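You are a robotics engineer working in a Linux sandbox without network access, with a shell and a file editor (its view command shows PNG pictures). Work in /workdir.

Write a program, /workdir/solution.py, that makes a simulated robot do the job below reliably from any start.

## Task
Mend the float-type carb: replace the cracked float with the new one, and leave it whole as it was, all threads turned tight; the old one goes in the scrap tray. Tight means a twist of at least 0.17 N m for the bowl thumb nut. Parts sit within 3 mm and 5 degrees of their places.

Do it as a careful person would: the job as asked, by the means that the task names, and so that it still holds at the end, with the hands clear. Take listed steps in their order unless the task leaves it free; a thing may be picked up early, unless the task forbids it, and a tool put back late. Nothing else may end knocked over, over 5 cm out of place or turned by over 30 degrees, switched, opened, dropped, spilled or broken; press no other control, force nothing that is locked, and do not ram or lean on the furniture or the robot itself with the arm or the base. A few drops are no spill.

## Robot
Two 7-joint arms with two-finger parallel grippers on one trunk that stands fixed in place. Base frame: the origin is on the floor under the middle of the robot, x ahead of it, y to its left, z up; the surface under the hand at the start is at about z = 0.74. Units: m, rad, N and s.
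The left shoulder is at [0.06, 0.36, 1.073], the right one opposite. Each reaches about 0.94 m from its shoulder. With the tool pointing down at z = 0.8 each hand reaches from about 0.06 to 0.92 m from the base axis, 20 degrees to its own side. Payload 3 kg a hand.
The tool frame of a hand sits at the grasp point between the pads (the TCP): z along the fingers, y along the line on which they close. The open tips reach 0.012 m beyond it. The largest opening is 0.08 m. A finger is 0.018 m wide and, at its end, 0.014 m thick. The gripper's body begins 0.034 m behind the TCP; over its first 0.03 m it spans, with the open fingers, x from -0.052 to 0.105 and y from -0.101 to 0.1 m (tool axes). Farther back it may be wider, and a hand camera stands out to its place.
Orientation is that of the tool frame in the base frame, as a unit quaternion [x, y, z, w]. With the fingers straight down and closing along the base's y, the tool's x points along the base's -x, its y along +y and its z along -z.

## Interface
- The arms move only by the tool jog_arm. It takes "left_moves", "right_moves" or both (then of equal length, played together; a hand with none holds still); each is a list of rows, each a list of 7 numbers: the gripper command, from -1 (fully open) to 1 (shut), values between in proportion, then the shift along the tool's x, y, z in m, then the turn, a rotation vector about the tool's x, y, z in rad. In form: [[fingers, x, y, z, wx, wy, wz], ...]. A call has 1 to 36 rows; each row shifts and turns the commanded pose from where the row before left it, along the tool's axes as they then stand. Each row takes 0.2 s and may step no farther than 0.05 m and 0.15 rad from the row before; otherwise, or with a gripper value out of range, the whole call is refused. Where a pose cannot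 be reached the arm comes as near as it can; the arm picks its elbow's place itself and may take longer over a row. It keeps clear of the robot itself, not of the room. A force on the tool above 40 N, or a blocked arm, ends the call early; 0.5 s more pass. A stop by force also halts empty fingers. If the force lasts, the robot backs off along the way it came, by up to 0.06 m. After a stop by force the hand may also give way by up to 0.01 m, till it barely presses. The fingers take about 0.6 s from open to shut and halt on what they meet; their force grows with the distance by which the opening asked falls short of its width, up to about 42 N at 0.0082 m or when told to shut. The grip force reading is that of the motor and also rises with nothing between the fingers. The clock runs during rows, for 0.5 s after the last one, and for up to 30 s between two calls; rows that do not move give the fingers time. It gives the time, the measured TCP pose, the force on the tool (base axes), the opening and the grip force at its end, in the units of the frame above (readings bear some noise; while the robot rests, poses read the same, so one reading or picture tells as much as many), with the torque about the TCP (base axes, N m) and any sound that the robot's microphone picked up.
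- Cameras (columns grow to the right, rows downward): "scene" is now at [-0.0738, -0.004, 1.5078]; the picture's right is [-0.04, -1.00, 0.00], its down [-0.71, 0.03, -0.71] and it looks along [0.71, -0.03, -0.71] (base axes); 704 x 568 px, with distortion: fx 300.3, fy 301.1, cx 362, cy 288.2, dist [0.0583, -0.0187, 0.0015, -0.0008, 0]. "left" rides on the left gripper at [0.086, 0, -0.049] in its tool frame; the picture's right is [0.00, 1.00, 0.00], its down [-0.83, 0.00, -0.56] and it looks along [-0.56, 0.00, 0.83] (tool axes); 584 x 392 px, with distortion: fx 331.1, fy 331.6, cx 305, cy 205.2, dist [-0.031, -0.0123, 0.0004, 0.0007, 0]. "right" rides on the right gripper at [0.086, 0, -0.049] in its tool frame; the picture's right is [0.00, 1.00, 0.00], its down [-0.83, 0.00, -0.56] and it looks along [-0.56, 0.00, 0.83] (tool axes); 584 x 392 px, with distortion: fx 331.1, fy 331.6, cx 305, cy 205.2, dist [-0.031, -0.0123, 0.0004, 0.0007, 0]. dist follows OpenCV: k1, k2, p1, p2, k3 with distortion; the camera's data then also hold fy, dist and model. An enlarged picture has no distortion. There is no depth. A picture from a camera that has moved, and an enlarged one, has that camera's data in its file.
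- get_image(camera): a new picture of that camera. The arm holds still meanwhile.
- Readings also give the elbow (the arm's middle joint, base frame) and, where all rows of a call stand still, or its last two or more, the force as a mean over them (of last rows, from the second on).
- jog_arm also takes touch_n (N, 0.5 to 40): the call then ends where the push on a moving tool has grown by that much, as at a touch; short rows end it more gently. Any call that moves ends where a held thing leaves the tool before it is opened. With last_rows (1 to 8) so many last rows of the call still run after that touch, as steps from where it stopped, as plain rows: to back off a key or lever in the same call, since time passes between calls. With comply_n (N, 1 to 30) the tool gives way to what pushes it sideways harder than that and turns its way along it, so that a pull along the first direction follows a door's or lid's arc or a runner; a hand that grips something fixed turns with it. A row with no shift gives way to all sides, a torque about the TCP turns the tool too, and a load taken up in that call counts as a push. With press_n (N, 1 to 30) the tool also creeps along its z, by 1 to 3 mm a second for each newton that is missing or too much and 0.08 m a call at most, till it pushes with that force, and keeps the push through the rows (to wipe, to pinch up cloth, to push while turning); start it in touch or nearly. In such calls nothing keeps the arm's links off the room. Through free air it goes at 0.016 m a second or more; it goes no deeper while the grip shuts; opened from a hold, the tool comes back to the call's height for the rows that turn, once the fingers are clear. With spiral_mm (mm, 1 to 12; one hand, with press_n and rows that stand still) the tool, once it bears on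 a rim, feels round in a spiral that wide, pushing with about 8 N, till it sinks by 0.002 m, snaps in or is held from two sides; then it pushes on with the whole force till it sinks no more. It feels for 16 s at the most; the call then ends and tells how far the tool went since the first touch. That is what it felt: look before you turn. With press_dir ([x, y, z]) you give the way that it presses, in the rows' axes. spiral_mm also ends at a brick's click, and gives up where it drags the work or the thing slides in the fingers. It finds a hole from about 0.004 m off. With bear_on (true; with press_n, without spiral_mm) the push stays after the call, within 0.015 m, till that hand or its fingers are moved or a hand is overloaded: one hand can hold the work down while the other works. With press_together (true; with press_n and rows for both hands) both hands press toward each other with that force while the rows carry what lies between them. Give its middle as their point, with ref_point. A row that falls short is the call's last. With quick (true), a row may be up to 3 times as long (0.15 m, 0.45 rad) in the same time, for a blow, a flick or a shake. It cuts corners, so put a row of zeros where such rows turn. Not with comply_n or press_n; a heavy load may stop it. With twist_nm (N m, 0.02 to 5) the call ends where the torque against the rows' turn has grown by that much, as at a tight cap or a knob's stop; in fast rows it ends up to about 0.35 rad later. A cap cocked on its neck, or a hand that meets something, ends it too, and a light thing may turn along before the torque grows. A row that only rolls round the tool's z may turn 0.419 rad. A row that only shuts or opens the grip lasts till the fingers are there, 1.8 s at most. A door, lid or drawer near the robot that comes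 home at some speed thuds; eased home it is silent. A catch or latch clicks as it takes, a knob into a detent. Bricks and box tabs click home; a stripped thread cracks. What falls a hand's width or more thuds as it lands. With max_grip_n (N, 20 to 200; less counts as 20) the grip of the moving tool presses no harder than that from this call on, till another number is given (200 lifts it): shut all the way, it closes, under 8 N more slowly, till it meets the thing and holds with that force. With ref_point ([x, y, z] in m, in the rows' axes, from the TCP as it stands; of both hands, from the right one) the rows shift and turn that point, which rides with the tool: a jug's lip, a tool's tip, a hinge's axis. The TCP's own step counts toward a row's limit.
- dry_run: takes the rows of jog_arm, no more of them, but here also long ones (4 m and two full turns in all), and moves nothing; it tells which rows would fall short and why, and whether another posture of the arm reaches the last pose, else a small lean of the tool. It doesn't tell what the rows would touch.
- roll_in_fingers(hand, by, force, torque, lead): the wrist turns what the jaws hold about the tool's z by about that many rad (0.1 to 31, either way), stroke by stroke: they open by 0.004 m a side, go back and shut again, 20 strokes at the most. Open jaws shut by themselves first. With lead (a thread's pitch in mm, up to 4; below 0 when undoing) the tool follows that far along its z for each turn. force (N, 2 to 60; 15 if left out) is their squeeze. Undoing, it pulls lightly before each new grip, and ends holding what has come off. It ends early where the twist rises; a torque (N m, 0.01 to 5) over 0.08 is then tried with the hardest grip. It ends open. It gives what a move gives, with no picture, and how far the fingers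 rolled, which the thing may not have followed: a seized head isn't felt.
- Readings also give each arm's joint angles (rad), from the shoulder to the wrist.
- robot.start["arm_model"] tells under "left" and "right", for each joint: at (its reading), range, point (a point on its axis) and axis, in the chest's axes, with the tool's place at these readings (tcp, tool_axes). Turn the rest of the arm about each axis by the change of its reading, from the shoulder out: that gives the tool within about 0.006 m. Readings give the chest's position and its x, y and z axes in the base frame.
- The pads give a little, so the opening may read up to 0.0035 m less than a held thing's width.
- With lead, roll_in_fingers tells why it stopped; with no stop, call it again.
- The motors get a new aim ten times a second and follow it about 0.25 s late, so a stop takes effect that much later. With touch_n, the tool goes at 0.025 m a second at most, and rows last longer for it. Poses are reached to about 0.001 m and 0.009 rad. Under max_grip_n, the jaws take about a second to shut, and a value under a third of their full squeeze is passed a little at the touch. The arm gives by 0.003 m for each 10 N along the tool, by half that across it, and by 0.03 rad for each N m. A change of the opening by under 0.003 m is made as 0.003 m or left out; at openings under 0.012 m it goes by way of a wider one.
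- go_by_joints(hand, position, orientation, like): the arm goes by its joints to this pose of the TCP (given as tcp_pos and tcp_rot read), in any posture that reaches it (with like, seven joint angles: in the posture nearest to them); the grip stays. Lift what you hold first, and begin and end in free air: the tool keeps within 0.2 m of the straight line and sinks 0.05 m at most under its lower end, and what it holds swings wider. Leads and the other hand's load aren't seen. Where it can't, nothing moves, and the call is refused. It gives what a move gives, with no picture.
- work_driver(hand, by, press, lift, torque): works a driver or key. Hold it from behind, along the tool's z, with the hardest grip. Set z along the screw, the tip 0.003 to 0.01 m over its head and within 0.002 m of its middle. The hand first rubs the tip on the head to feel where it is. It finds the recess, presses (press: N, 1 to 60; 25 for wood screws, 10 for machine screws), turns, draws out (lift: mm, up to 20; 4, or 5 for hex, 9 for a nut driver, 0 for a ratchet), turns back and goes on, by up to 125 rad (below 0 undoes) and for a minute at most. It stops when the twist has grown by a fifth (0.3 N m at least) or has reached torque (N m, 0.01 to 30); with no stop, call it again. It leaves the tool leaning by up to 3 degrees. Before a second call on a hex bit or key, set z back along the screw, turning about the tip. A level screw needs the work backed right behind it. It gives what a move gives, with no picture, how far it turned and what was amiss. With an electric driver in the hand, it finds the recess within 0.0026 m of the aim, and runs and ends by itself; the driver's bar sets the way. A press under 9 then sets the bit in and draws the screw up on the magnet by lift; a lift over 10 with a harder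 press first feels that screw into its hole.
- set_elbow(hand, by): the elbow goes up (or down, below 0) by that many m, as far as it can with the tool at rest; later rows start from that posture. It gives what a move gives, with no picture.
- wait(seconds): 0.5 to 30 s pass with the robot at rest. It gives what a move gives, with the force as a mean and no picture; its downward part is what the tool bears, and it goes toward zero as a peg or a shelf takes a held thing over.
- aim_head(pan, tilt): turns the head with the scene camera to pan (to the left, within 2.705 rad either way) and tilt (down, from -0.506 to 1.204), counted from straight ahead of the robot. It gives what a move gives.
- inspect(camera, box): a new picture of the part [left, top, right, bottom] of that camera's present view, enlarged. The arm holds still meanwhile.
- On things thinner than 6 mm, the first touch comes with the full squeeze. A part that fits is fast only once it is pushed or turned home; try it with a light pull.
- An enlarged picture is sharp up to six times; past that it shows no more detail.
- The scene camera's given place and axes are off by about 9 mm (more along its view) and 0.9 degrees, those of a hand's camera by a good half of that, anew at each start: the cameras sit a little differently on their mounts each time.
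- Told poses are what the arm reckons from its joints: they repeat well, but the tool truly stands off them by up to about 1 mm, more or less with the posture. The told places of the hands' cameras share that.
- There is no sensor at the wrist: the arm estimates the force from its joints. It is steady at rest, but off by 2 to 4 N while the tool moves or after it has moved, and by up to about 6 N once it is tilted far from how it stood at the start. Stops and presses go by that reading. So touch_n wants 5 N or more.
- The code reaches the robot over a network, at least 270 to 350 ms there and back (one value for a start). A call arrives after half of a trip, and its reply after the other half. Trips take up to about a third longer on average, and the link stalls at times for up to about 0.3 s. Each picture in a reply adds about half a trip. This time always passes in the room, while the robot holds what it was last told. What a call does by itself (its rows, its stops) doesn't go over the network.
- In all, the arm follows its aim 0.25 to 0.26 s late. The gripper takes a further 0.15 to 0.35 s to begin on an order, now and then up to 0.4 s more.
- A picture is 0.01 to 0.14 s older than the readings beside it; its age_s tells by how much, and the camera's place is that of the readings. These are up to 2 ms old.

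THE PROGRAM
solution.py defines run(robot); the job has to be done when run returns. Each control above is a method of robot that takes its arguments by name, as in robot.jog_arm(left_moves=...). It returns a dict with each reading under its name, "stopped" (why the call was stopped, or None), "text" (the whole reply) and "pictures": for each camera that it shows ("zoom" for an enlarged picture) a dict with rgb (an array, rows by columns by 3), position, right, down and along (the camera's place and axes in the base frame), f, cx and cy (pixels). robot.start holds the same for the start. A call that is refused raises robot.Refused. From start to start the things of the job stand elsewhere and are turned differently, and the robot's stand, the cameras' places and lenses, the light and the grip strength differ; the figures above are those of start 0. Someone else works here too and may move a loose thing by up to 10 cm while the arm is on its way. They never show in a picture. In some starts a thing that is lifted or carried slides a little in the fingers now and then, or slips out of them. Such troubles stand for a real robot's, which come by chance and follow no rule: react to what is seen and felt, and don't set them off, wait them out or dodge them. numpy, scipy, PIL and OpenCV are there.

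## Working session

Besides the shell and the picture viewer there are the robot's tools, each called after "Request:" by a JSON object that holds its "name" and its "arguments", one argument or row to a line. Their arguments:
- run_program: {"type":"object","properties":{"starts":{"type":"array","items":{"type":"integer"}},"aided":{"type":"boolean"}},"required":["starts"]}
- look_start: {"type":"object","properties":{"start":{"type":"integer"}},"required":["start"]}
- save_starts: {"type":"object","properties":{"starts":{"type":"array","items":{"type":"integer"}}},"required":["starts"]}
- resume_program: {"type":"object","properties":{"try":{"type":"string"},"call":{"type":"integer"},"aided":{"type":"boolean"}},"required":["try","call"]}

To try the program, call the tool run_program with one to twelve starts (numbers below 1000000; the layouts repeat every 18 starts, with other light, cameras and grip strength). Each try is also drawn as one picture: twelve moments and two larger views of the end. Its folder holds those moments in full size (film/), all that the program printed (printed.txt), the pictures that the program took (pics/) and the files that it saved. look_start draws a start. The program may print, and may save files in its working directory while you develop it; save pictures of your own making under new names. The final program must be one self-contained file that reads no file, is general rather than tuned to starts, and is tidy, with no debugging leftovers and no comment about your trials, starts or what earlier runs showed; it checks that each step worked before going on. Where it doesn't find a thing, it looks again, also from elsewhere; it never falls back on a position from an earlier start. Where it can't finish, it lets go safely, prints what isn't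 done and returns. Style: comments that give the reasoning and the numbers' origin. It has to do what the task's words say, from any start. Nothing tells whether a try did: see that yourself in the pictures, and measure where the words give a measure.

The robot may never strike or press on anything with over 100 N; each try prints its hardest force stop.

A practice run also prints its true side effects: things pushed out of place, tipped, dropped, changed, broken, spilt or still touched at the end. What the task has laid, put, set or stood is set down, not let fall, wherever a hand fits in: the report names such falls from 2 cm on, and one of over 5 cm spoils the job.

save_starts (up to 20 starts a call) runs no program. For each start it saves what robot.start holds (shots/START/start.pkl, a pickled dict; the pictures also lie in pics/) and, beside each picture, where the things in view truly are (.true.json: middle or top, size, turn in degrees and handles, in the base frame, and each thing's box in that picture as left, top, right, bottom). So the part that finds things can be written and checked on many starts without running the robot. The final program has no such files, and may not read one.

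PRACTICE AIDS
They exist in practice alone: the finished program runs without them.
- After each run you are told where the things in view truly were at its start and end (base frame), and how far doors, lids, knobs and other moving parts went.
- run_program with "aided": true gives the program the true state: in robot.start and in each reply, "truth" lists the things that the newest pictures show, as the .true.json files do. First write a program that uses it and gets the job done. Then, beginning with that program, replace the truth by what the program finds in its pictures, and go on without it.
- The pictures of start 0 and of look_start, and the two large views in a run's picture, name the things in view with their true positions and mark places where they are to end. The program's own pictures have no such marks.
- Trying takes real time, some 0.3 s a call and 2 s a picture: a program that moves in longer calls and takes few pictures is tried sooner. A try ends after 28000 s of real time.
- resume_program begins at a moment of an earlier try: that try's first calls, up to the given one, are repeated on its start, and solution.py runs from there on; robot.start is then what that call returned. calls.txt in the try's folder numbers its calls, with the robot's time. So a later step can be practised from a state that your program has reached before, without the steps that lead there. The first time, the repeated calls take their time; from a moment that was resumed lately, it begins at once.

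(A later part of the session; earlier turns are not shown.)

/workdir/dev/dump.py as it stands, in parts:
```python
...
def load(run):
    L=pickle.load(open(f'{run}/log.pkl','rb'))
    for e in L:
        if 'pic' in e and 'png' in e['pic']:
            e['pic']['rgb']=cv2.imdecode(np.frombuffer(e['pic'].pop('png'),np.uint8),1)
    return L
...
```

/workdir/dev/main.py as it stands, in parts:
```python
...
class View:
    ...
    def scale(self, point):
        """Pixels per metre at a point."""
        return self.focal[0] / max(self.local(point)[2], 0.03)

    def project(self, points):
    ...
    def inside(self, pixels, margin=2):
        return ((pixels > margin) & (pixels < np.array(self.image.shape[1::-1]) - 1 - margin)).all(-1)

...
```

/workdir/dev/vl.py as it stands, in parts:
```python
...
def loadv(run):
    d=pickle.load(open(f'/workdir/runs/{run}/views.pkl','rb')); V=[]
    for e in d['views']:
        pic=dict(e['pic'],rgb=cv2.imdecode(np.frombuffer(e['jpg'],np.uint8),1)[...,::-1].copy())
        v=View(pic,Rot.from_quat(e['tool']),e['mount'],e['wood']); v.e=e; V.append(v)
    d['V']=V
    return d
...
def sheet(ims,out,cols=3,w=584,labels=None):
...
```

Request:
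{"name": "run_program", "arguments": {
  "starts": [10,11,13,14,15,16,17,2,21,22,24,25],
  "aided": true
}}

```text
start 10: the program ran to its end; ended at 577 s after 292 calls; force stops 0; side effects: none; picture: runs/022_start10/film.png
truly, at the start (base frame, m): new float middle [0.549, 0.151, 0.749], turned 35.0 degrees; float bowl middle [0.67, 0.05, 0.817], turned -90.0 degrees; fiber washer middle [0.67, 0.05, 0.838], turned -90.0 degrees; bowl thumb nut middle [0.67, 0.05, 0.847], turned -90.0 degrees; scrap tray top [0.604, -0.067, 0.744], turned -104.0 degrees; head nut middle [0.59, 0.38, 0.748], turned -90.0 degrees; head nut middle [0.59, 0.43, 0.748], turned -90.0 degrees; rocker arm middle [0.685, 0.345, 0.746], turned -90.0 degrees; push rod middle [0.773, 0.321, 0.801], turned -90.0 degrees; push rod middle [0.774, 0.371, 0.801], turned -90.0 degrees; head nut middle [0.59, 0.48, 0.748], turned -90.0 degrees; rocker arm middle [0.685, 0.4, 0.746], turned -90.0 degrees; rocker nut middle [0.65, 0.465, 0.749], turned -90.0 degrees; washer peg middle [0.656, 0.148, 0.754], turned -58.0 degrees; blue valve spring middle [0.71, 0.465, 0.752], turned -90.0 degrees; head nut middle [0.59, 0.53, 0.748], turned -90.0 degrees
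truly, at the end (base frame, m): new float middle [0.67, 0.051, 0.811], turned -90.0 degrees; float bowl middle [0.67, 0.051, 0.817], turned -90.0 degrees; fiber washer middle [0.67, 0.05, 0.838], turned -90.0 degrees; bowl thumb nut middle [0.67, 0.05, 0.847], turned -51.0 degrees; cracked float middle [0.603, -0.063, 0.753], turned -147.0 degrees; scrap tray top [0.604, -0.067, 0.744], turned -104.0 degrees; head nut middle [0.59, 0.48, 0.748], turned -90.0 degrees; head nut middle [0.59, 0.43, 0.748], turned -90.0 degrees; head nut middle [0.59, 0.53, 0.748], turned -90.0 degrees; head nut middle [0.59, 0.38, 0.748], turned -90.0 degrees; rocker nut middle [0.65, 0.465, 0.749], turned -90.0 degrees; rocker nut middle [0.65, 0.52, 0.749], turned -90.0 degrees; rocker arm middle [0.685, 0.4, 0.746], turned -90.0 degrees; blue valve spring middle [0.71, 0.465, 0.752], turned -90.0 degrees; blue valve spring middle [0.71, 0.52, 0.752], turned -90.0 degrees; rocker arm middle [0.685, 0.345, 0.746], turned -90.0 degrees
t 576.9 calls 292

start 11: the program ran to its end; ended at 671 s after 328 calls; force stops 0; side effects: none; picture: runs/022_start11/film.png
truly, at the start (base frame, m): new float middle [0.612, 0.065, 0.749], turned -114.0 degrees; float bowl middle [0.72, 0.1, 0.817], turned -90.0 degrees; fiber washer middle [0.72, 0.1, 0.838], turned -90.0 degrees; bowl thumb nut middle [0.72, 0.1, 0.847], turned -90.0 degrees; scrap tray top [0.743, -0.102, 0.744], turned -120.0 degrees; head nut middle [0.64, 0.43, 0.748], turned -90.0 degrees; washer peg middle [0.705, 0.2, 0.754], turned -59.0 degrees; head nut middle [0.64, 0.48, 0.748], turned -90.0 degrees; rocker arm middle [0.735, 0.395, 0.746], turned -90.0 degrees; push rod middle [0.823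, 0.371, 0.801], turned -90.0 degrees; head nut middle [0.64, 0.53, 0.748], turned -90.0 degrees; rocker arm middle [0.735, 0.45, 0.746], turned -90.0 degrees; rocker nut middle [0.7, 0.515, 0.749], turned -90.0 degrees; push rod middle [0.824, 0.421, 0.801], turned -90.0 degrees; scrap tray middle [0.743, -0.102, 0.754], turned -120.0 degrees; head nut middle [0.64, 0.58, 0.748], turned -90.0 degrees
truly, at the end (base frame, m): float bowl middle [0.72, 0.099, 0.817], turned -90.0 degrees; fiber washer middle [0.72, 0.099, 0.838], turned -90.0 degrees; bowl thumb nut middle [0.72, 0.1, 0.847], turned -1.0 degrees; cracked float middle [0.74, -0.101, 0.753], turned -70.0 degrees; scrap tray top [0.743, -0.102, 0.744], turned -120.0 degrees; head nut middle [0.64, 0.48, 0.748], turned -90.0 degrees; head nut middle [0.64, 0.43, 0.748], turned -90.0 degrees; head nut middle [0.64, 0.53, 0.748], turned -90.0 degrees; head nut middle [0.64, 0.58, 0.748], turned -90.0 degrees; rocker nut middle [0.7, 0.57, 0.749], turned -90.0 degrees
DROP 87 thumb nut [0.719 0.099 0.9  ] [0.599 0.099 0.9  ]
The thumb nut slipped out of the fingers.
t 670.7 calls 328

start 13: the program ran to its end; ended at 579 s after 289 calls; force stops 0; side effects: none; picture: runs/022_start13/film.png
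truly, at the start (base frame, m): new float middle [0.643, 0.101, 0.749], turned 76.0 degrees; float bowl middle [0.72, 0.1, 0.817], turned -90.0 degrees; fiber washer middle [0.72, 0.1, 0.838], turned -90.0 degrees; bowl thumb nut middle [0.72, 0.1, 0.847], turned -90.0 degrees; scrap tray top [0.658, -0.036, 0.744], turned -65.0 degrees; head nut middle [0.64, 0.43, 0.748], turned -90.0 degrees; head nut middle [0.64, 0.48, 0.748], turned -90.0 degrees; washer peg middle [0.673, 0.265, 0.754], turned -54.0 degrees; push rod middle [0.823, 0.371, 0.801], turned -90.0 degrees; head nut middle [0.64, 0.53, 0.748], turned -90.0 degrees; rocker arm middle [0.735, 0.395, 0.746], turned -90.0 degrees; push rod middle [0.824, 0.421, 0.801], turned -90.0 degrees; rocker nut middle [0.7, 0.515, 0.749], turned -90.0 degrees; rocker arm middle [0.735, 0.45, 0.746], turned -90.0 degrees; head nut middle [0.64, 0.58, 0.748], turned -90.0 degrees; rocker nut middle [0.7, 0.57, 0.749], turned -90.0 degrees
truly, at the end (base frame, m): float bowl middle [0.72, 0.101, 0.817], turned -90.0 degrees; fiber washer middle [0.72, 0.1, 0.838], turned -90.0 degrees; bowl thumb nut middle [0.72, 0.1, 0.847], turned -18.0 degrees; cracked float middle [0.656, -0.033, 0.753], turned -107.0 degrees; scrap tray top [0.658, -0.036, 0.744], turned -65.0 degrees; head nut middle [0.64, 0.48, 0.748], turned -90.0 degrees; head nut middle [0.64, 0.43, 0.748], turned -90.0 degrees; head nut middle [0.64, 0.53, 0.748], turned -90.0 degrees; head nut middle [0.64, 0.58, 0.748], turned -90.0 degrees; rocker nut middle [0.7, 0.515, 0.749], turned -90.0 degrees; rocker nut middle [0.7, 0.57, 0.749], turned -90.0 degrees
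t 578.9 calls 289

start 14: the program ran to its end; ended at 835 s after 407 calls; force stops 0; side effects: none; picture: runs/022_start14/film.png
truly, at the start (base frame, m): new float middle [0.709, 0.176, 0.749], turned -85.0 degrees; float bowl middle [0.67, -0.05, 0.817], turned -90.0 degrees; fiber washer middle [0.67, -0.05, 0.838], turned -90.0 degrees; bowl thumb nut middle [0.67, -0.05, 0.847], turned -90.0 degrees; scrap tray top [0.619, -0.274, 0.744], turned -89.0 degrees; head nut middle [0.59, 0.28, 0.748], turned -90.0 degrees; push rod middle [0.774, 0.271, 0.801], turned -90.0 degrees; push rod middle [0.773, 0.221, 0.801], turned -90.0 degrees; head nut middle [0.59, 0.33, 0.748], turned -90.0 degrees; rocker arm middle [0.685, 0.245, 0.746], turned -90.0 degrees; rocker arm middle [0.685, 0.3, 0.746], turned -90.0 degrees; rocker nut middle [0.65, 0.365, 0.749], turned -90.0 degrees; head nut middle [0.59, 0.38, 0.748], turned -90.0 degrees; blue valve spring middle [0.71, 0.365, 0.752], turned -90.0 degrees; push rod stand middle [0.775, 0.245, 0.758], turned -90.0 degrees; rocker nut middle [0.65, 0.42, 0.749], turned -90.0 degrees
truly, at the end (base frame, m): new float middle [0.67, -0.05, 0.811], turned -90.0 degrees; float bowl middle [0.67, -0.051, 0.817], turned -109.0 degrees; fiber washer middle [0.669, -0.05, 0.838], turned -90.0 degrees; bowl thumb nut middle [0.67, -0.05, 0.847], turned -80.0 degrees; cracked float middle [0.618, -0.272, 0.753], turned -136.0 degrees; scrap tray top [0.619, -0.274, 0.744], turned -89.0 degrees; head nut middle [0.59, 0.43, 0.748], turned -90.0 degrees; head nut middle [0.59, 0.38, 0.748], turned -90.0 degrees; head nut middle [0.59, 0.33, 0.748], turned -90.0 degrees; rocker nut middle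 [0.65, 0.42, 0.749], turned -90.0 degrees; head nut middle [0.59, 0.28, 0.748], turned -90.0 degrees; scrap tray middle [0.619, -0.274, 0.754], turned -89.0 degrees; blue valve spring middle [0.71, 0.42, 0.752], turned -90.0 degrees; blue valve spring middle [0.71, 0.365, 0.752], turned -90.0 degrees
t 834.6 calls 407

start 15: the program ran to its end; ended at 205 s after 107 calls; force stops 0; side effects: none; picture: runs/022_start15/film.png
truly, at the start (base frame, m): new float middle [0.544, 0.015, 0.749], turned -25.0 degrees; float bowl middle [0.67, 0.0, 0.817], turned -90.0 degrees; fiber washer middle [0.67, 0.0, 0.838], turned -90.0 degrees; bowl thumb nut middle [0.67, 0.0, 0.847], turned -90.0 degrees; scrap tray top [0.705, -0.159, 0.744], turned -76.0 degrees; push rod middle [0.773, 0.271, 0.801], turned -90.0 degrees; head nut middle [0.59, 0.33, 0.748], turned -90.0 degrees; push rod middle [0.774, 0.321, 0.801], turned -90.0 degrees; rocker arm middle [0.685, 0.295, 0.746], turned -90.0 degrees; head nut middle [0.59, 0.38, 0.748], turned -90.0 degrees; rocker arm middle [0.685, 0.35, 0.746], turned -90.0 degrees; push rod stand middle [0.775, 0.295, 0.758], turned -90.0 degrees; scrap tray middle [0.705, -0.159, 0.754], turned -76.0 degrees; rocker nut middle [0.65, 0.415, 0.749], turned -90.0 degrees; head nut middle [0.59, 0.43, 0.748], turned -90.0 degrees; washer peg middle [0.741, 0.075, 0.754], turned -91.0 degrees
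truly, at the end (base frame, m): new float middle [0.544, 0.015, 0.749], turned -25.0 degrees; float bowl middle [0.67, 0.0, 0.817], turned -90.0 degrees; fiber washer middle [0.67, 0.0, 0.838], turned -90.0 degrees; bowl thumb nut middle [0.597, -0.021, 0.752], turned 176.0 degrees; scrap tray top [0.705, -0.159, 0.744], turned -76.0 degrees; scrap tray middle [0.705, -0.159, 0.754], turned -76.0 degrees; head nut middle [0.59, 0.48, 0.748], turned -90.0 degrees; head nut middle [0.59, 0.43, 0.748], turned -90.0 degrees; head nut middle [0.59, 0.38, 0.748], turned -90.0 degrees; head nut middle [0.59, 0.33, 0.748], turned -90.0 degrees; rocker nut middle [0.65, 0.47, 0.749], turned -90.0 degrees; rocker nut middle [0.65, 0.415, 0.749], turned -90.0 degrees; green bench tray middle [0.76, -0.565, 0.751], turned -90.0 degrees; blue valve spring middle [0.71, 0.47, 0.752], turned -90.0 degrees; blue valve spring middle [0.71, 0.415, 0.752], turned -90.0 degrees; rocker arm middle [0.685, 0.35, 0.746], turned -90.0 degrees
DROP 87 thumb nut [ 0.669 -0.     0.9  ] [ 0.602 -0.     0.9  ]
The thumb nut slipped out of the fingers.
Not done: the thumb nut was not found
t 204.1 calls 107

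start 16: the program ran to its end; ended at 791 s after 406 calls; force stops 0; side effects: none; picture: runs/022_start16/film.png
truly, at the start (base frame, m): new float middle [0.57, 0.175, 0.749], turned 123.0 degrees; float bowl middle [0.72, 0.05, 0.817], turned -90.0 degrees; fiber washer middle [0.72, 0.05, 0.838], turned -90.0 degrees; bowl thumb nut middle [0.72, 0.05, 0.847], turned -90.0 degrees; scrap tray top [0.746, -0.14, 0.744], turned -102.0 degrees; head nut middle [0.64, 0.38, 0.748], turned -90.0 degrees; head nut middle [0.64, 0.43, 0.748], turned -90.0 degrees; push rod middle [0.823, 0.321, 0.801], turned -90.0 degrees; head nut middle [0.64, 0.48, 0.748], turned -90.0 degrees; push rod middle [0.824, 0.371, 0.801], turned -90.0 degrees; rocker arm middle [0.735, 0.345, 0.746], turned -90.0 degrees; rocker nut middle [0.7, 0.465, 0.749], turned -90.0 degrees; rocker arm middle [0.735, 0.4, 0.746], turned -90.0 degrees; head nut middle [0.64, 0.53, 0.748], turned -90.0 degrees; rocker nut middle [0.7, 0.52, 0.749], turned -90.0 degrees; blue valve spring middle [0.76, 0.465, 0.752], turned -90.0 degrees
truly, at the end (base frame, m): new float middle [0.72, 0.049, 0.811], turned -90.0 degrees; float bowl middle [0.72, 0.05, 0.817], turned 101.0 degrees; fiber washer middle [0.72, 0.05, 0.838], turned -68.0 degrees; bowl thumb nut middle [0.72, 0.05, 0.847], turned 1.0 degrees; cracked float middle [0.743, -0.137, 0.753], turned -147.0 degrees; scrap tray top [0.746, -0.14, 0.744], turned -102.0 degrees; head nut middle [0.64, 0.48, 0.748], turned -90.0 degrees; head nut middle [0.64, 0.43, 0.748], turned -90.0 degrees; head nut middle [0.64, 0.53, 0.748], turned -90.0 degrees; head nut middle [0.64, 0.38, 0.748], turned -90.0 degrees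; rocker nut middle [0.7, 0.465, 0.749], turned -90.0 degrees; rocker nut middle [0.7, 0.52, 0.749], turned -90.0 degrees
DROP 240 fibre washer [0.542 0.018 0.9  ] [0.721 0.05  0.902]
The fibre washer slipped out of the fingers.
DROP 264 fibre washer [ 0.593 -0.054  0.901] [0.721 0.05  0.901]
The fibre washer slipped out of the fingers.
DROP 334 thumb nut [0.592 0.018 0.9  ] [0.63  0.028 0.9  ]
The thumb nut slipped out of the fingers.
t 790.6 calls 406

start 17: the program ran to its end; ended at 721 s after 364 calls; force stops 0; side effects: none; picture: runs/022_start17/film.png
truly, at the start (base frame, m): new float middle [0.646, -0.01, 0.749], turned -156.0 degrees; float bowl middle [0.72, -0.05, 0.817], turned -90.0 degrees; fiber washer middle [0.72, -0.05, 0.838], turned -90.0 degrees; bowl thumb nut middle [0.72, -0.05, 0.847], turned -90.0 degrees; scrap tray top [0.762, -0.282, 0.744], turned -102.0 degrees; push rod middle [0.823, 0.221, 0.801], turned -90.0 degrees; push rod middle [0.824, 0.271, 0.801], turned -90.0 degrees; washer peg middle [0.743, 0.042, 0.754], turned -116.0 degrees; head nut middle [0.64, 0.28, 0.748], turned -90.0 degrees; rocker arm middle [0.735, 0.245, 0.746], turned -90.0 degrees; push rod stand middle [0.825, 0.245, 0.758], turned -90.0 degrees; rocker arm middle [0.735, 0.3, 0.746], turned -90.0 degrees; head nut middle [0.64, 0.33, 0.748], turned -90.0 degrees; rocker nut middle [0.7, 0.365, 0.749], turned -90.0 degrees
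truly, at the end (base frame, m): new float middle [0.72, -0.05, 0.811], turned -90.0 degrees; float bowl middle [0.721, -0.05, 0.817], turned -89.0 degrees; fiber washer middle [0.72, -0.05, 0.838], turned -89.0 degrees; bowl thumb nut middle [0.72, -0.05, 0.847], turned -51.0 degrees; cracked float middle [0.76, -0.28, 0.753], turned -54.0 degrees; scrap tray top [0.762, -0.282, 0.744], turned -102.0 degrees; head nut middle [0.64, 0.43, 0.748], turned -90.0 degrees; head nut middle [0.64, 0.38, 0.748], turned -90.0 degrees; head nut middle [0.64, 0.33, 0.748], turned -90.0 degrees; rocker nut middle [0.7, 0.42, 0.749], turned -90.0 degrees; head nut middle [0.64, 0.28, 0.748], turned -90.0 degrees; rocker nut middle [0.7, 0.365, 0.749], turned -90.0 degrees
t 720.4 calls 364

start 2: the program ran to its end; ended at 591 s after 285 calls; force stops 0; side effects: none; picture: runs/022_start2/film.png
truly, at the start (base frame, m): new float middle [0.626, -0.032, 0.749], turned 176.0 degrees; float bowl middle [0.72, 0.0, 0.817], turned -90.0 degrees; fiber washer middle [0.72, 0.0, 0.838], turned -90.0 degrees; bowl thumb nut middle [0.72, 0.0, 0.847], turned -90.0 degrees; scrap tray top [0.718, -0.181, 0.744], turned -84.0 degrees; push rod middle [0.823, 0.271, 0.801], turned -90.0 degrees; head nut middle [0.64, 0.33, 0.748], turned -90.0 degrees; push rod middle [0.824, 0.321, 0.801], turned -90.0 degrees; rocker arm middle [0.735, 0.295, 0.746], turned -90.0 degrees; washer peg middle [0.789, 0.117, 0.754], turned -74.0 degrees; head nut middle [0.64, 0.38, 0.748], turned -90.0 degrees; rocker arm middle [0.735, 0.35, 0.746], turned -90.0 degrees; push rod stand middle [0.825, 0.295, 0.758], turned -90.0 degrees; rocker nut middle [0.7, 0.415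, 0.749], turned -90.0 degrees; head nut middle [0.64, 0.43, 0.748], turned -90.0 degrees; blue valve spring middle [0.76, 0.415, 0.752], turned -90.0 degrees
truly, at the end (base frame, m): new float middle [0.72, 0.0, 0.811], turned -90.0 degrees; float bowl middle [0.72, 0.0, 0.817], turned -90.0 degrees; fiber washer middle [0.72, 0.0, 0.838], turned -20.0 degrees; bowl thumb nut middle [0.72, 0.0, 0.847], turned -64.0 degrees; cracked float middle [0.716, -0.18, 0.753], turned -130.0 degrees; scrap tray top [0.718, -0.181, 0.744], turned -84.0 degrees; head nut middle [0.64, 0.48, 0.748], turned -90.0 degrees; head nut middle [0.64, 0.43, 0.748], turned -90.0 degrees; head nut middle [0.64, 0.38, 0.748], turned -90.0 degrees; head nut middle [0.64, 0.33, 0.748], turned -90.0 degrees; rocker nut middle [0.7, 0.47, 0.749], turned -90.0 degrees; rocker nut middle [0.7, 0.415, 0.749], turned -90.0 degrees
DROP 104 fibre washer [0.57  0.001 0.902] [0.582 0.048 0.9  ]
The fibre washer slipped out of the fingers.
t 590.3 calls 285

start 21: the program ran to its end; ended at 718 s after 365 calls; force stops 0; side effects: none; picture: runs/022_start21/film.png
truly, at the start (base frame, m): new float middle [0.676, -0.009, 0.749], turned -5.0 degrees; float bowl middle [0.77, 0.0, 0.817], turned -90.0 degrees; fiber washer middle [0.77, 0.0, 0.838], turned -90.0 degrees; bowl thumb nut middle [0.77, 0.0, 0.847], turned -90.0 degrees; scrap tray top [0.778, -0.173, 0.744], turned -74.0 degrees; head nut middle [0.69, 0.33, 0.748], turned -90.0 degrees; push rod middle [0.873, 0.271, 0.801], turned -90.0 degrees; push rod middle [0.874, 0.321, 0.801], turned -90.0 degrees; rocker arm middle [0.785, 0.295, 0.746], turned -90.0 degrees; head nut middle [0.69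, 0.38, 0.748], turned -90.0 degrees; washer peg middle [0.823, 0.176, 0.754], turned -58.0 degrees; rocker arm middle [0.785, 0.35, 0.746], turned -90.0 degrees; rocker nut middle [0.75, 0.415, 0.749], turned -90.0 degrees; head nut middle [0.69, 0.43, 0.748], turned -90.0 degrees; push rod stand middle [0.875, 0.295, 0.758], turned -90.0 degrees; blue valve spring middle [0.81, 0.415, 0.752], turned -90.0 degrees
truly, at the end (base frame, m): float bowl middle [0.77, 0.0, 0.817], turned -90.0 degrees; fiber washer middle [0.77, 0.0, 0.839], turned -58.0 degrees; bowl thumb nut middle [0.618, -0.071, 0.747], turned 133.0 degrees; cracked float middle [0.777, -0.172, 0.753], turned -112.0 degrees; scrap tray top [0.778, -0.173, 0.744], turned -74.0 degrees; scrap tray middle [0.778, -0.173, 0.754], turned -74.0 degrees
DROP 336 thumb nut [ 0.619 -0.032  0.755] [ 0.619 -0.032  0.9  ]
The thumb nut slipped out of the fingers.
Not done: the thumb nut was not found
t 716.9 calls 365

start 22: the program ran to its end; ended at 623 s after 305 calls; force stops 0; side effects: none; picture: runs/022_start22/film.png
truly, at the start (base frame, m): new float middle [0.748, 0.095, 0.749], turned -28.0 degrees; float bowl middle [0.67, 0.0, 0.817], turned -90.0 degrees; fiber washer middle [0.67, 0.0, 0.838], turned -90.0 degrees; bowl thumb nut middle [0.67, 0.0, 0.847], turned -90.0 degrees; scrap tray top [0.658, -0.136, 0.744], turned -124.0 degrees; head nut middle [0.59, 0.33, 0.748], turned -90.0 degrees; head nut middle [0.59, 0.38, 0.748], turned -90.0 degrees; push rod middle [0.773, 0.271, 0.801], turned -90.0 degrees; push rod middle [0.774, 0.321, 0.801], turned -90.0 degrees; rocker arm middle [0.685, 0.295, 0.746], turned -90.0 degrees; washer peg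 middle [0.672, 0.202, 0.754], turned -106.0 degrees; rocker arm middle [0.685, 0.35, 0.746], turned -90.0 degrees; rocker nut middle [0.65, 0.415, 0.749], turned -90.0 degrees; head nut middle [0.59, 0.43, 0.748], turned -90.0 degrees; scrap tray middle [0.658, -0.136, 0.754], turned -124.0 degrees; blue valve spring middle [0.71, 0.415, 0.752], turned -90.0 degrees
truly, at the end (base frame, m): new float middle [0.67, 0.0, 0.811], turned -90.0 degrees; float bowl middle [0.669, 0.0, 0.817], turned -90.0 degrees; fiber washer middle [0.67, 0.0, 0.838], turned -90.0 degrees; bowl thumb nut middle [0.67, 0.0, 0.847], turned -61.0 degrees; cracked float middle [0.658, -0.133, 0.753], turned 13.0 degrees; scrap tray top [0.658, -0.136, 0.744], turned -124.0 degrees; head nut middle [0.59, 0.48, 0.748], turned -90.0 degrees; head nut middle [0.59, 0.43, 0.748], turned -90.0 degrees; head nut middle [0.59, 0.38, 0.748], turned -90.0 degrees; head nut middle [0.59, 0.33, 0.748], turned -90.0 degrees; rocker nut middle [0.65, 0.47, 0.749], turned -90.0 degrees; rocker nut middle [0.65, 0.415, 0.749], turned -90.0 degrees; blue valve spring middle [0.71, 0.47, 0.752], turned -90.0 degrees; blue valve spring middle [0.71, 0.415, 0.752], turned -90.0 degrees; rocker arm middle [0.685, 0.35, 0.746], turned -90.0 degrees
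t 622.6 calls 305

start 24: the program ran to its end; ended at 569 s after 296 calls; force stops 0; side effects: none; picture: runs/022_start24/film.png
truly, at the start (base frame, m): new float middle [0.608, 0.034, 0.749], turned 30.0 degrees; float bowl middle [0.72, 0.05, 0.817], turned -90.0 degrees; fiber washer middle [0.72, 0.05, 0.838], turned -90.0 degrees; bowl thumb nut middle [0.72, 0.05, 0.847], turned -90.0 degrees; scrap tray top [0.733, -0.093, 0.744], turned -123.0 degrees; scrap tray middle [0.733, -0.093, 0.754], turned -123.0 degrees; carburetor leaflet middle [0.948, -0.07, 0.873], turned -87.0 degrees; push rod middle [0.823, 0.321, 0.801], turned -90.0 degrees; head nut middle [0.64, 0.38, 0.748], turned -90.0 degrees; push rod middle [0.824, 0.371, 0.801], turned -90.0 degrees; rocker arm middle [0.735, 0.345, 0.746], turned -90.0 degrees; green bench tray middle [0.81, -0.515, 0.751], turned -90.0 degrees; head nut middle [0.64, 0.43, 0.748], turned -90.0 degrees; washer peg middle [0.79, 0.133, 0.754], turned -84.0 degrees; rocker arm middle [0.735, 0.4, 0.746], turned -90.0 degrees
truly, at the end (base frame, m): new float middle [0.72, 0.05, 0.811], turned -89.0 degrees; float bowl middle [0.72, 0.05, 0.817], turned -90.0 degrees; fiber washer middle [0.721, 0.05, 0.838], turned -90.0 degrees; bowl thumb nut middle [0.72, 0.05, 0.847], turned -56.0 degrees; cracked float middle [0.73, -0.091, 0.753], turned -78.0 degrees; scrap tray top [0.733, -0.093, 0.744], turned -123.0 degrees; head nut middle [0.64, 0.48, 0.748], turned -90.0 degrees; head nut middle [0.64, 0.43, 0.748], turned -90.0 degrees; head nut middle [0.64, 0.53, 0.748], turned -90.0 degrees; head nut middle [0.64, 0.38, 0.748], turned -90.0 degrees; rocker nut middle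 [0.7, 0.465, 0.749], turned -90.0 degrees; rocker nut middle [0.7, 0.52, 0.749], turned -90.0 degrees
t 568.4 calls 296

start 25: the program ran to its end; ended at 616 s after 292 calls; force stops 0; side effects: none; picture: runs/022_start25/film.png
truly, at the start (base frame, m): new float middle [0.489, 0.056, 0.749], turned 130.0 degrees; float bowl middle [0.67, -0.05, 0.817], turned -90.0 degrees; fiber washer middle [0.67, -0.05, 0.838], turned -90.0 degrees; bowl thumb nut middle [0.67, -0.05, 0.847], turned -90.0 degrees; scrap tray top [0.628, -0.277, 0.744], turned -116.0 degrees; scrap tray middle [0.628, -0.277, 0.754], turned -116.0 degrees; push rod middle [0.773, 0.221, 0.801], turned -90.0 degrees; push rod middle [0.774, 0.271, 0.801], turned -90.0 degrees; washer peg middle [0.691, 0.141, 0.754], turned -74.0 degrees; rocker arm middle [0.685, 0.245, 0.746], turned -90.0 degrees; head nut middle [0.59, 0.28, 0.748], turned -90.0 degrees; push rod stand middle [0.775, 0.245, 0.758], turned -90.0 degrees; rocker arm middle [0.685, 0.3, 0.746], turned -90.0 degrees; head nut middle [0.59, 0.33, 0.748], turned -90.0 degrees; rocker nut middle [0.65, 0.365, 0.749], turned -90.0 degrees; soccer ball middle [0.878, 0.355, 0.842], turned -98.0 degrees
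truly, at the end (base frame, m): float bowl middle [0.67, -0.049, 0.817], turned -90.0 degrees; fiber washer middle [0.67, -0.049, 0.838], turned -90.0 degrees; bowl thumb nut middle [0.67, -0.05, 0.847], turned -34.0 degrees; cracked float middle [0.627, -0.275, 0.753], turned -67.0 degrees; scrap tray top [0.628, -0.277, 0.744], turned -116.0 degrees; head nut middle [0.59, 0.43, 0.748], turned -90.0 degrees; head nut middle [0.59, 0.38, 0.748], turned -90.0 degrees; head nut middle [0.59, 0.33, 0.748], turned -90.0 degrees; rocker nut middle [0.65, 0.42, 0.749], turned -90.0 degrees; rocker nut middle [0.65, 0.365, 0.749], turned -90.0 degrees; head nut middle [0.59, 0.28, 0.748], turned -90.0 degrees; scrap tray middle [0.628, -0.277, 0.754], turned -116.0 degrees; blue valve spring middle [0.71, 0.42, 0.752], turned -90.0 degrees; blue valve spring middle [0.71, 0.365, 0.752], turned -90.0 degrees
t 615.9 calls 292
```

```bash
cd /workdir; cat > dev/sm.py <<'EOF'
"""summary of runs: drops and where things landed, last truth, counts of steps"""
import sys,glob,pickle,re,collections
for pat in sys.argv[1:]:
  for r in sorted(glob.glob(f'/workdir/runs/{pat}*/log.txt')):
    run=r.split('/')[-2]; L=open(r).read().split('\n'); d=pickle.load(open(r.replace('log.txt','views.pkl'),'rb'))
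    last={}
    for v in d['views']:
        for n in ('new float','float bowl','fiber washer','bowl thumb nut'):
            if n in v['truth']: last[n]=v['truth'][n]
    c=collections.Counter(m.group(1) for l in L for m in [re.search(r'> (take|take_off|park|put_on|trim|feel_for_key|calibrate|scrap) ',l)] if m)
    sp=sum('spiral_mm' in l for l in L); rolls=[re.search(r"rolled': ([-0-9.]+)",l).group(1) for l in L if 'roll {' in l]
    print(run[4:],' '.join(f"{k}{v}" for k,v in c.items() if v!={'take':4,'take_off':4,'park':3,'put_on':4,'calibrate':1,'scrap':1}.get(k)),f'spiral{sp}' if sp else '','rolls',*rolls,'|',
          ' '.join(f"{n.split()[-1]}:z{t['foot_top_z'][0]}"+(f" TILT{t['tilt']}" if t['tilt'] else '')+(f" y{t['yaw']:.0f}" if n=='new float' else '') for n,t in last.items()))
    for l in L:
        if ' DROP ' in l:
            call=int(l.split()[0]); name=re.search(r'DROP (.*) between',l).group(1); n={'thumb nut':'bowl thumb nut','fibre washer':'fiber washer'}.get(name,name)
            t=next((v['truth'][n] for v in d['views'] if v['call']>call and n in v['truth']),None)
            print('    drop',call,name,re.sub(r' +',' ',l.split('between')[1]),'->',t and (t['centre'],t['tilt']))
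EOF
python dev/sm.py 022
```

```text
start10   rolls 0.0 | float:z0.802 y-90 bowl:z0.798 washer:z0.836 nut:z0.84
start11 calibrate2 park4 take6  rolls 1.868 0.0 | float:z0.802 y-90 bowl:z0.798 washer:z0.836 nut:z0.84
    drop 87 thumb nut  [0.719 0.0993 0.9004] [0.599 0.0992 0.9002] -> ([0.653, 0.157, 0.747], 0)
start13   rolls 0.035 | float:z0.802 y-90 bowl:z0.798 washer:z0.836 nut:z0.84
start14 calibrate2 park6 take8  rolls 0.367 0.384 0.401 0.0 | float:z0.802 y-90 bowl:z0.798 washer:z0.836 nut:z0.84
start15 take_off1 park1  rolls | float:z0.74 y-25 bowl:z0.798 washer:z0.836 nut:z0.735 TILT90
    drop 87 thumb nut  [ 0.6694 -0.0005 0.9001] [ 0.6019 -0.0003 0.9001] -> ([0.597, -0.021, 0.752], 90)
start16 park5 take10 put_on7  rolls 0.035 | float:z0.802 y-90 bowl:z0.798 washer:z0.836 TILT180 nut:z0.84
    drop 240 fibre washer  [0.5424 0.0178 0.9 ] [0.7213 0.0496 0.9016] -> ([0.592, -0.055, 0.742], 0)
    drop 264 fibre washer  [ 0.5926 -0.0544 0.9013] [0.7208 0.0497 0.9013] -> ([0.637, -0.068, 0.742], 180)
    drop 334 thumb nut  [0.5915 0.0179 0.9003] [0.6299 0.0282 0.9001] -> ([0.623, 0.027, 0.747], 0)
start17 calibrate2 take5  rolls 0.367 0.384 0.384 0.489 0.367 | float:z0.802 y-90 bowl:z0.798 washer:z0.836 nut:z0.84
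start2   rolls 0.035 | float:z0.802 y-90 bowl:z0.798 washer:z0.836 nut:z0.84
    drop 104 fibre washer  [0.57 0.0012 0.9017] [0.5825 0.0485 0.9005] -> ([0.58, 0.039, 0.742], 0)
start21 calibrate2 park7 take10 feel_for_key1  rolls | float:z0.802 y-89 bowl:z0.798 washer:z0.837 nut:z0.74 TILT180
    drop 336 thumb nut  [ 0.6189 -0.0316 0.7548] [ 0.6188 -0.0319 0.8995] -> ([0.618, -0.071, 0.747], 180)
start22 park4 take5  rolls 0.035 | float:z0.802 y-90 bowl:z0.798 washer:z0.836 nut:z0.84
start24   rolls 0.035 | float:z0.802 y-89 bowl:z0.798 washer:z0.836 nut:z0.84
start25   rolls 0.017 | float:z0.802 y-90 bowl:z0.798 washer:z0.836 nut:z0.84
```

```bash
cd /workdir; grep -n "roll {" runs/022_start17/log.txt | cut -c1-30; cat > solution.py <<'EOF'
import numpy as np
def run(robot):
    def yaw():
        r = robot.get_image(camera='right')
        t = [t for t in r['truth'] if t['name'] == 'bowl thumb nut']
        return t[0]['yaw'] if t else None
    print(yaw())
    r = robot.jog_arm(right_moves=[[-0.2, 0, 0, 0, 0, 0, -0.3]] * 3)
    T = [robot.jog_arm(right_moves=[[-0.2, 0, 0, 0, 0, 0, 0.03]])['right_torque'][2] for i in range(10)]
    print('free', T, np.mean(T))
    for grip in (42, 200):
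        r = robot.jog_arm(right_moves=[[1, 0, 0, 0, 0, 0, 0]] * 2, max_grip_n=grip)
        T = []
        for i in range(18):
            r = robot.jog_arm(right_moves=[[1, 0, 0, 0, 0, 0, 0.03]]); T.append(r['right_torque'][2])
        print('slip', grip, T, np.mean(T), yaw(), r['right_gripper_force'])
    r = robot.roll_in_fingers(hand='right', by=-1.0, force=60, lead=-1.0)
    print('undo', yaw())
    for force in (3, 10, 20, 30):
        r = robot.roll_in_fingers(hand='right', by=1.5, force=force)
        print('force', force, yaw(), r['stopped'])
EOF
grep -h "gripper_force\|grip" runs/022_start17/calls.txt | head -2
```

```text
410:334  620.5     roll {'hand
416:340  642.1     roll {'hand
422:346  663.6     roll {'hand
428:352  685.3     roll {'hand
434:358  706.9     roll {'hand
```

Request:
{"name": "resume_program", "arguments": {
  "try": "022_start17",
  "call": 340,
  "aided": true
}}

```text
start 17: the program ran to its end; ended at 800 s after 62 calls; force stops 0; side effects: none; picture: runs/023_start17/film.png
truly, at the start (base frame, m): new float middle [0.646, -0.01, 0.749], turned -156.0 degrees; float bowl middle [0.72, -0.05, 0.817], turned -90.0 degrees; fiber washer middle [0.72, -0.05, 0.838], turned -90.0 degrees; bowl thumb nut middle [0.72, -0.05, 0.847], turned -90.0 degrees; scrap tray top [0.762, -0.282, 0.744], turned -102.0 degrees; push rod middle [0.823, 0.221, 0.801], turned -90.0 degrees; push rod middle [0.824, 0.271, 0.801], turned -90.0 degrees; washer peg middle [0.743, 0.042, 0.754], turned -116.0 degrees; head nut middle [0.64, 0.28, 0.748], turned -90.0 degrees; rocker arm middle [0.735, 0.245, 0.746], turned -90.0 degrees; push rod stand middle [0.825, 0.245, 0.758], turned -90.0 degrees; rocker arm middle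 [0.735, 0.3, 0.746], turned -90.0 degrees; head nut middle [0.64, 0.33, 0.748], turned -90.0 degrees; rocker nut middle [0.7, 0.365, 0.749], turned -90.0 degrees
truly, at the end (base frame, m): new float middle [0.72, -0.05, 0.811], turned -90.0 degrees; float bowl middle [0.721, -0.05, 0.817], turned -89.0 degrees; fiber washer middle [0.72, -0.05, 0.838], turned -89.0 degrees; bowl thumb nut middle [0.72, -0.05, 0.847], turned -52.0 degrees; cracked float middle [0.76, -0.28, 0.753], turned -54.0 degrees; scrap tray top [0.762, -0.282, 0.744], turned -102.0 degrees; washer peg middle [0.743, 0.042, 0.754], turned -116.0 degrees; carburetor leaflet middle [0.947, -0.118, 0.873], turned -92.0 degrees; scrap tray middle [0.762, -0.282, 0.754], turned -102.0 degrees; push rod middle [0.823, 0.221, 0.801], turned -90.0 degrees; rocker arm middle [0.735, 0.245, 0.746], turned -90.0 degrees; push rod stand middle [0.825, 0.245, 0.758], turned -90.0 degrees; push rod middle [0.824, 0.271, 0.801], turned -90.0 degrees; head nut middle [0.64, 0.28, 0.748], turned -90.0 degrees; rocker arm middle [0.735, 0.3, 0.746], turned -90.0 degrees; head nut middle [0.64, 0.43, 0.748], turned -90.0 degrees
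-47.0
free [-0.17, -0.17, -0.14, -0.2, -0.31, -0.32, -0.28, -0.22, -0.2, -0.11] -0.21200000000000002
slip 42 [0.08, 0.11, 0.17, 0.21, 0.37, 0.37, 0.36, 0.18, 0.21, 0.19, 0.1, 0.14, 0.13, 0.12, 0.21, 0.15, 0.11, 0.03] 0.17999999999999997 -50.0 37.9
slip 200 [0.07, 0.05, 0.27, 0.42, 0.36, 0.32, 0.43, 0.39, 0.33, 0.27, 0.22, 0.08, 0.11, 0.06, 0.12, 0.13, 0.06, 0.08] 0.20944444444444443 -53.0 38.0
undo -51.0
force 3 -52.0 None
force 10 -52.0 None
force 20 -52.0 it turns too hard, or the strokes slip, at about 0.44 N m
force 30 -52.0 it turns too hard, or the strokes slip, at about 0.50 N m
```

```bash
cd /workdir; cat > dev/t23.py <<'EOF'
import sys
from vl import *
ims=[];lab=[]
for run,call in (('022_start15',87),('022_start21',336)):
    d=loadv(run); n=0
    for i,v in enumerate(d['V']):
        t=v.e['truth'].get('bowl thumb nut')
        if v.e['call']>call and t and n<3:
            p=np.array(t['centre']); c=v.project(p); 
            if not v.inside(c,20): continue
            h=int(0.035*v.scale(p)); n+=1
            im=cv2.getRectSubPix(v.picture['rgb'],(2*h,2*h),tuple(map(float,c))); ims.append(cv2.resize(im,(330,330),interpolation=cv2.INTER_CUBIC)); lab.append(i); print(run,i,t)
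sheet(ims,'/workdir/pics/s.png',3,330,lab)
EOF
cd dev; python t23.py
```

```text
022_start15 17 {'name': 'bowl thumb nut', 'centre': [0.597, -0.021, 0.752], 'size': [0.024, 0.024, 0.014], 'yaw': 176.0, 'tilt': 90, 'foot_top_z': [0.735, 0.769]}
022_start15 18 {'name': 'bowl thumb nut', 'centre': [0.597, -0.021, 0.752], 'size': [0.024, 0.024, 0.014], 'yaw': 176.0, 'tilt': 90, 'foot_top_z': [0.735, 0.769]}
022_start15 19 {'name': 'bowl thumb nut', 'centre': [0.597, -0.021, 0.752], 'size': [0.024, 0.024, 0.014], 'yaw': 176.0, 'tilt': 90, 'foot_top_z': [0.735, 0.769]}
022_start21 78 {'name': 'bowl thumb nut', 'centre': [0.618, -0.071, 0.747], 'size': [0.024, 0.024, 0.014], 'yaw': 133.0, 'tilt': 180, 'foot_top_z': [0.74, 0.754]}
022_start21 79 {'name': 'bowl thumb nut', 'centre': [0.618, -0.071, 0.747], 'size': [0.024, 0.024, 0.014], 'yaw': 133.0, 'tilt': 180, 'foot_top_z': [0.74, 0.754]}
022_start21 80 {'name': 'bowl thumb nut', 'centre': [0.618, -0.071, 0.747], 'size': [0.024, 0.024, 0.014], 'yaw': 133.0, 'tilt': 180, 'foot_top_z': [0.74, 0.754]}
```

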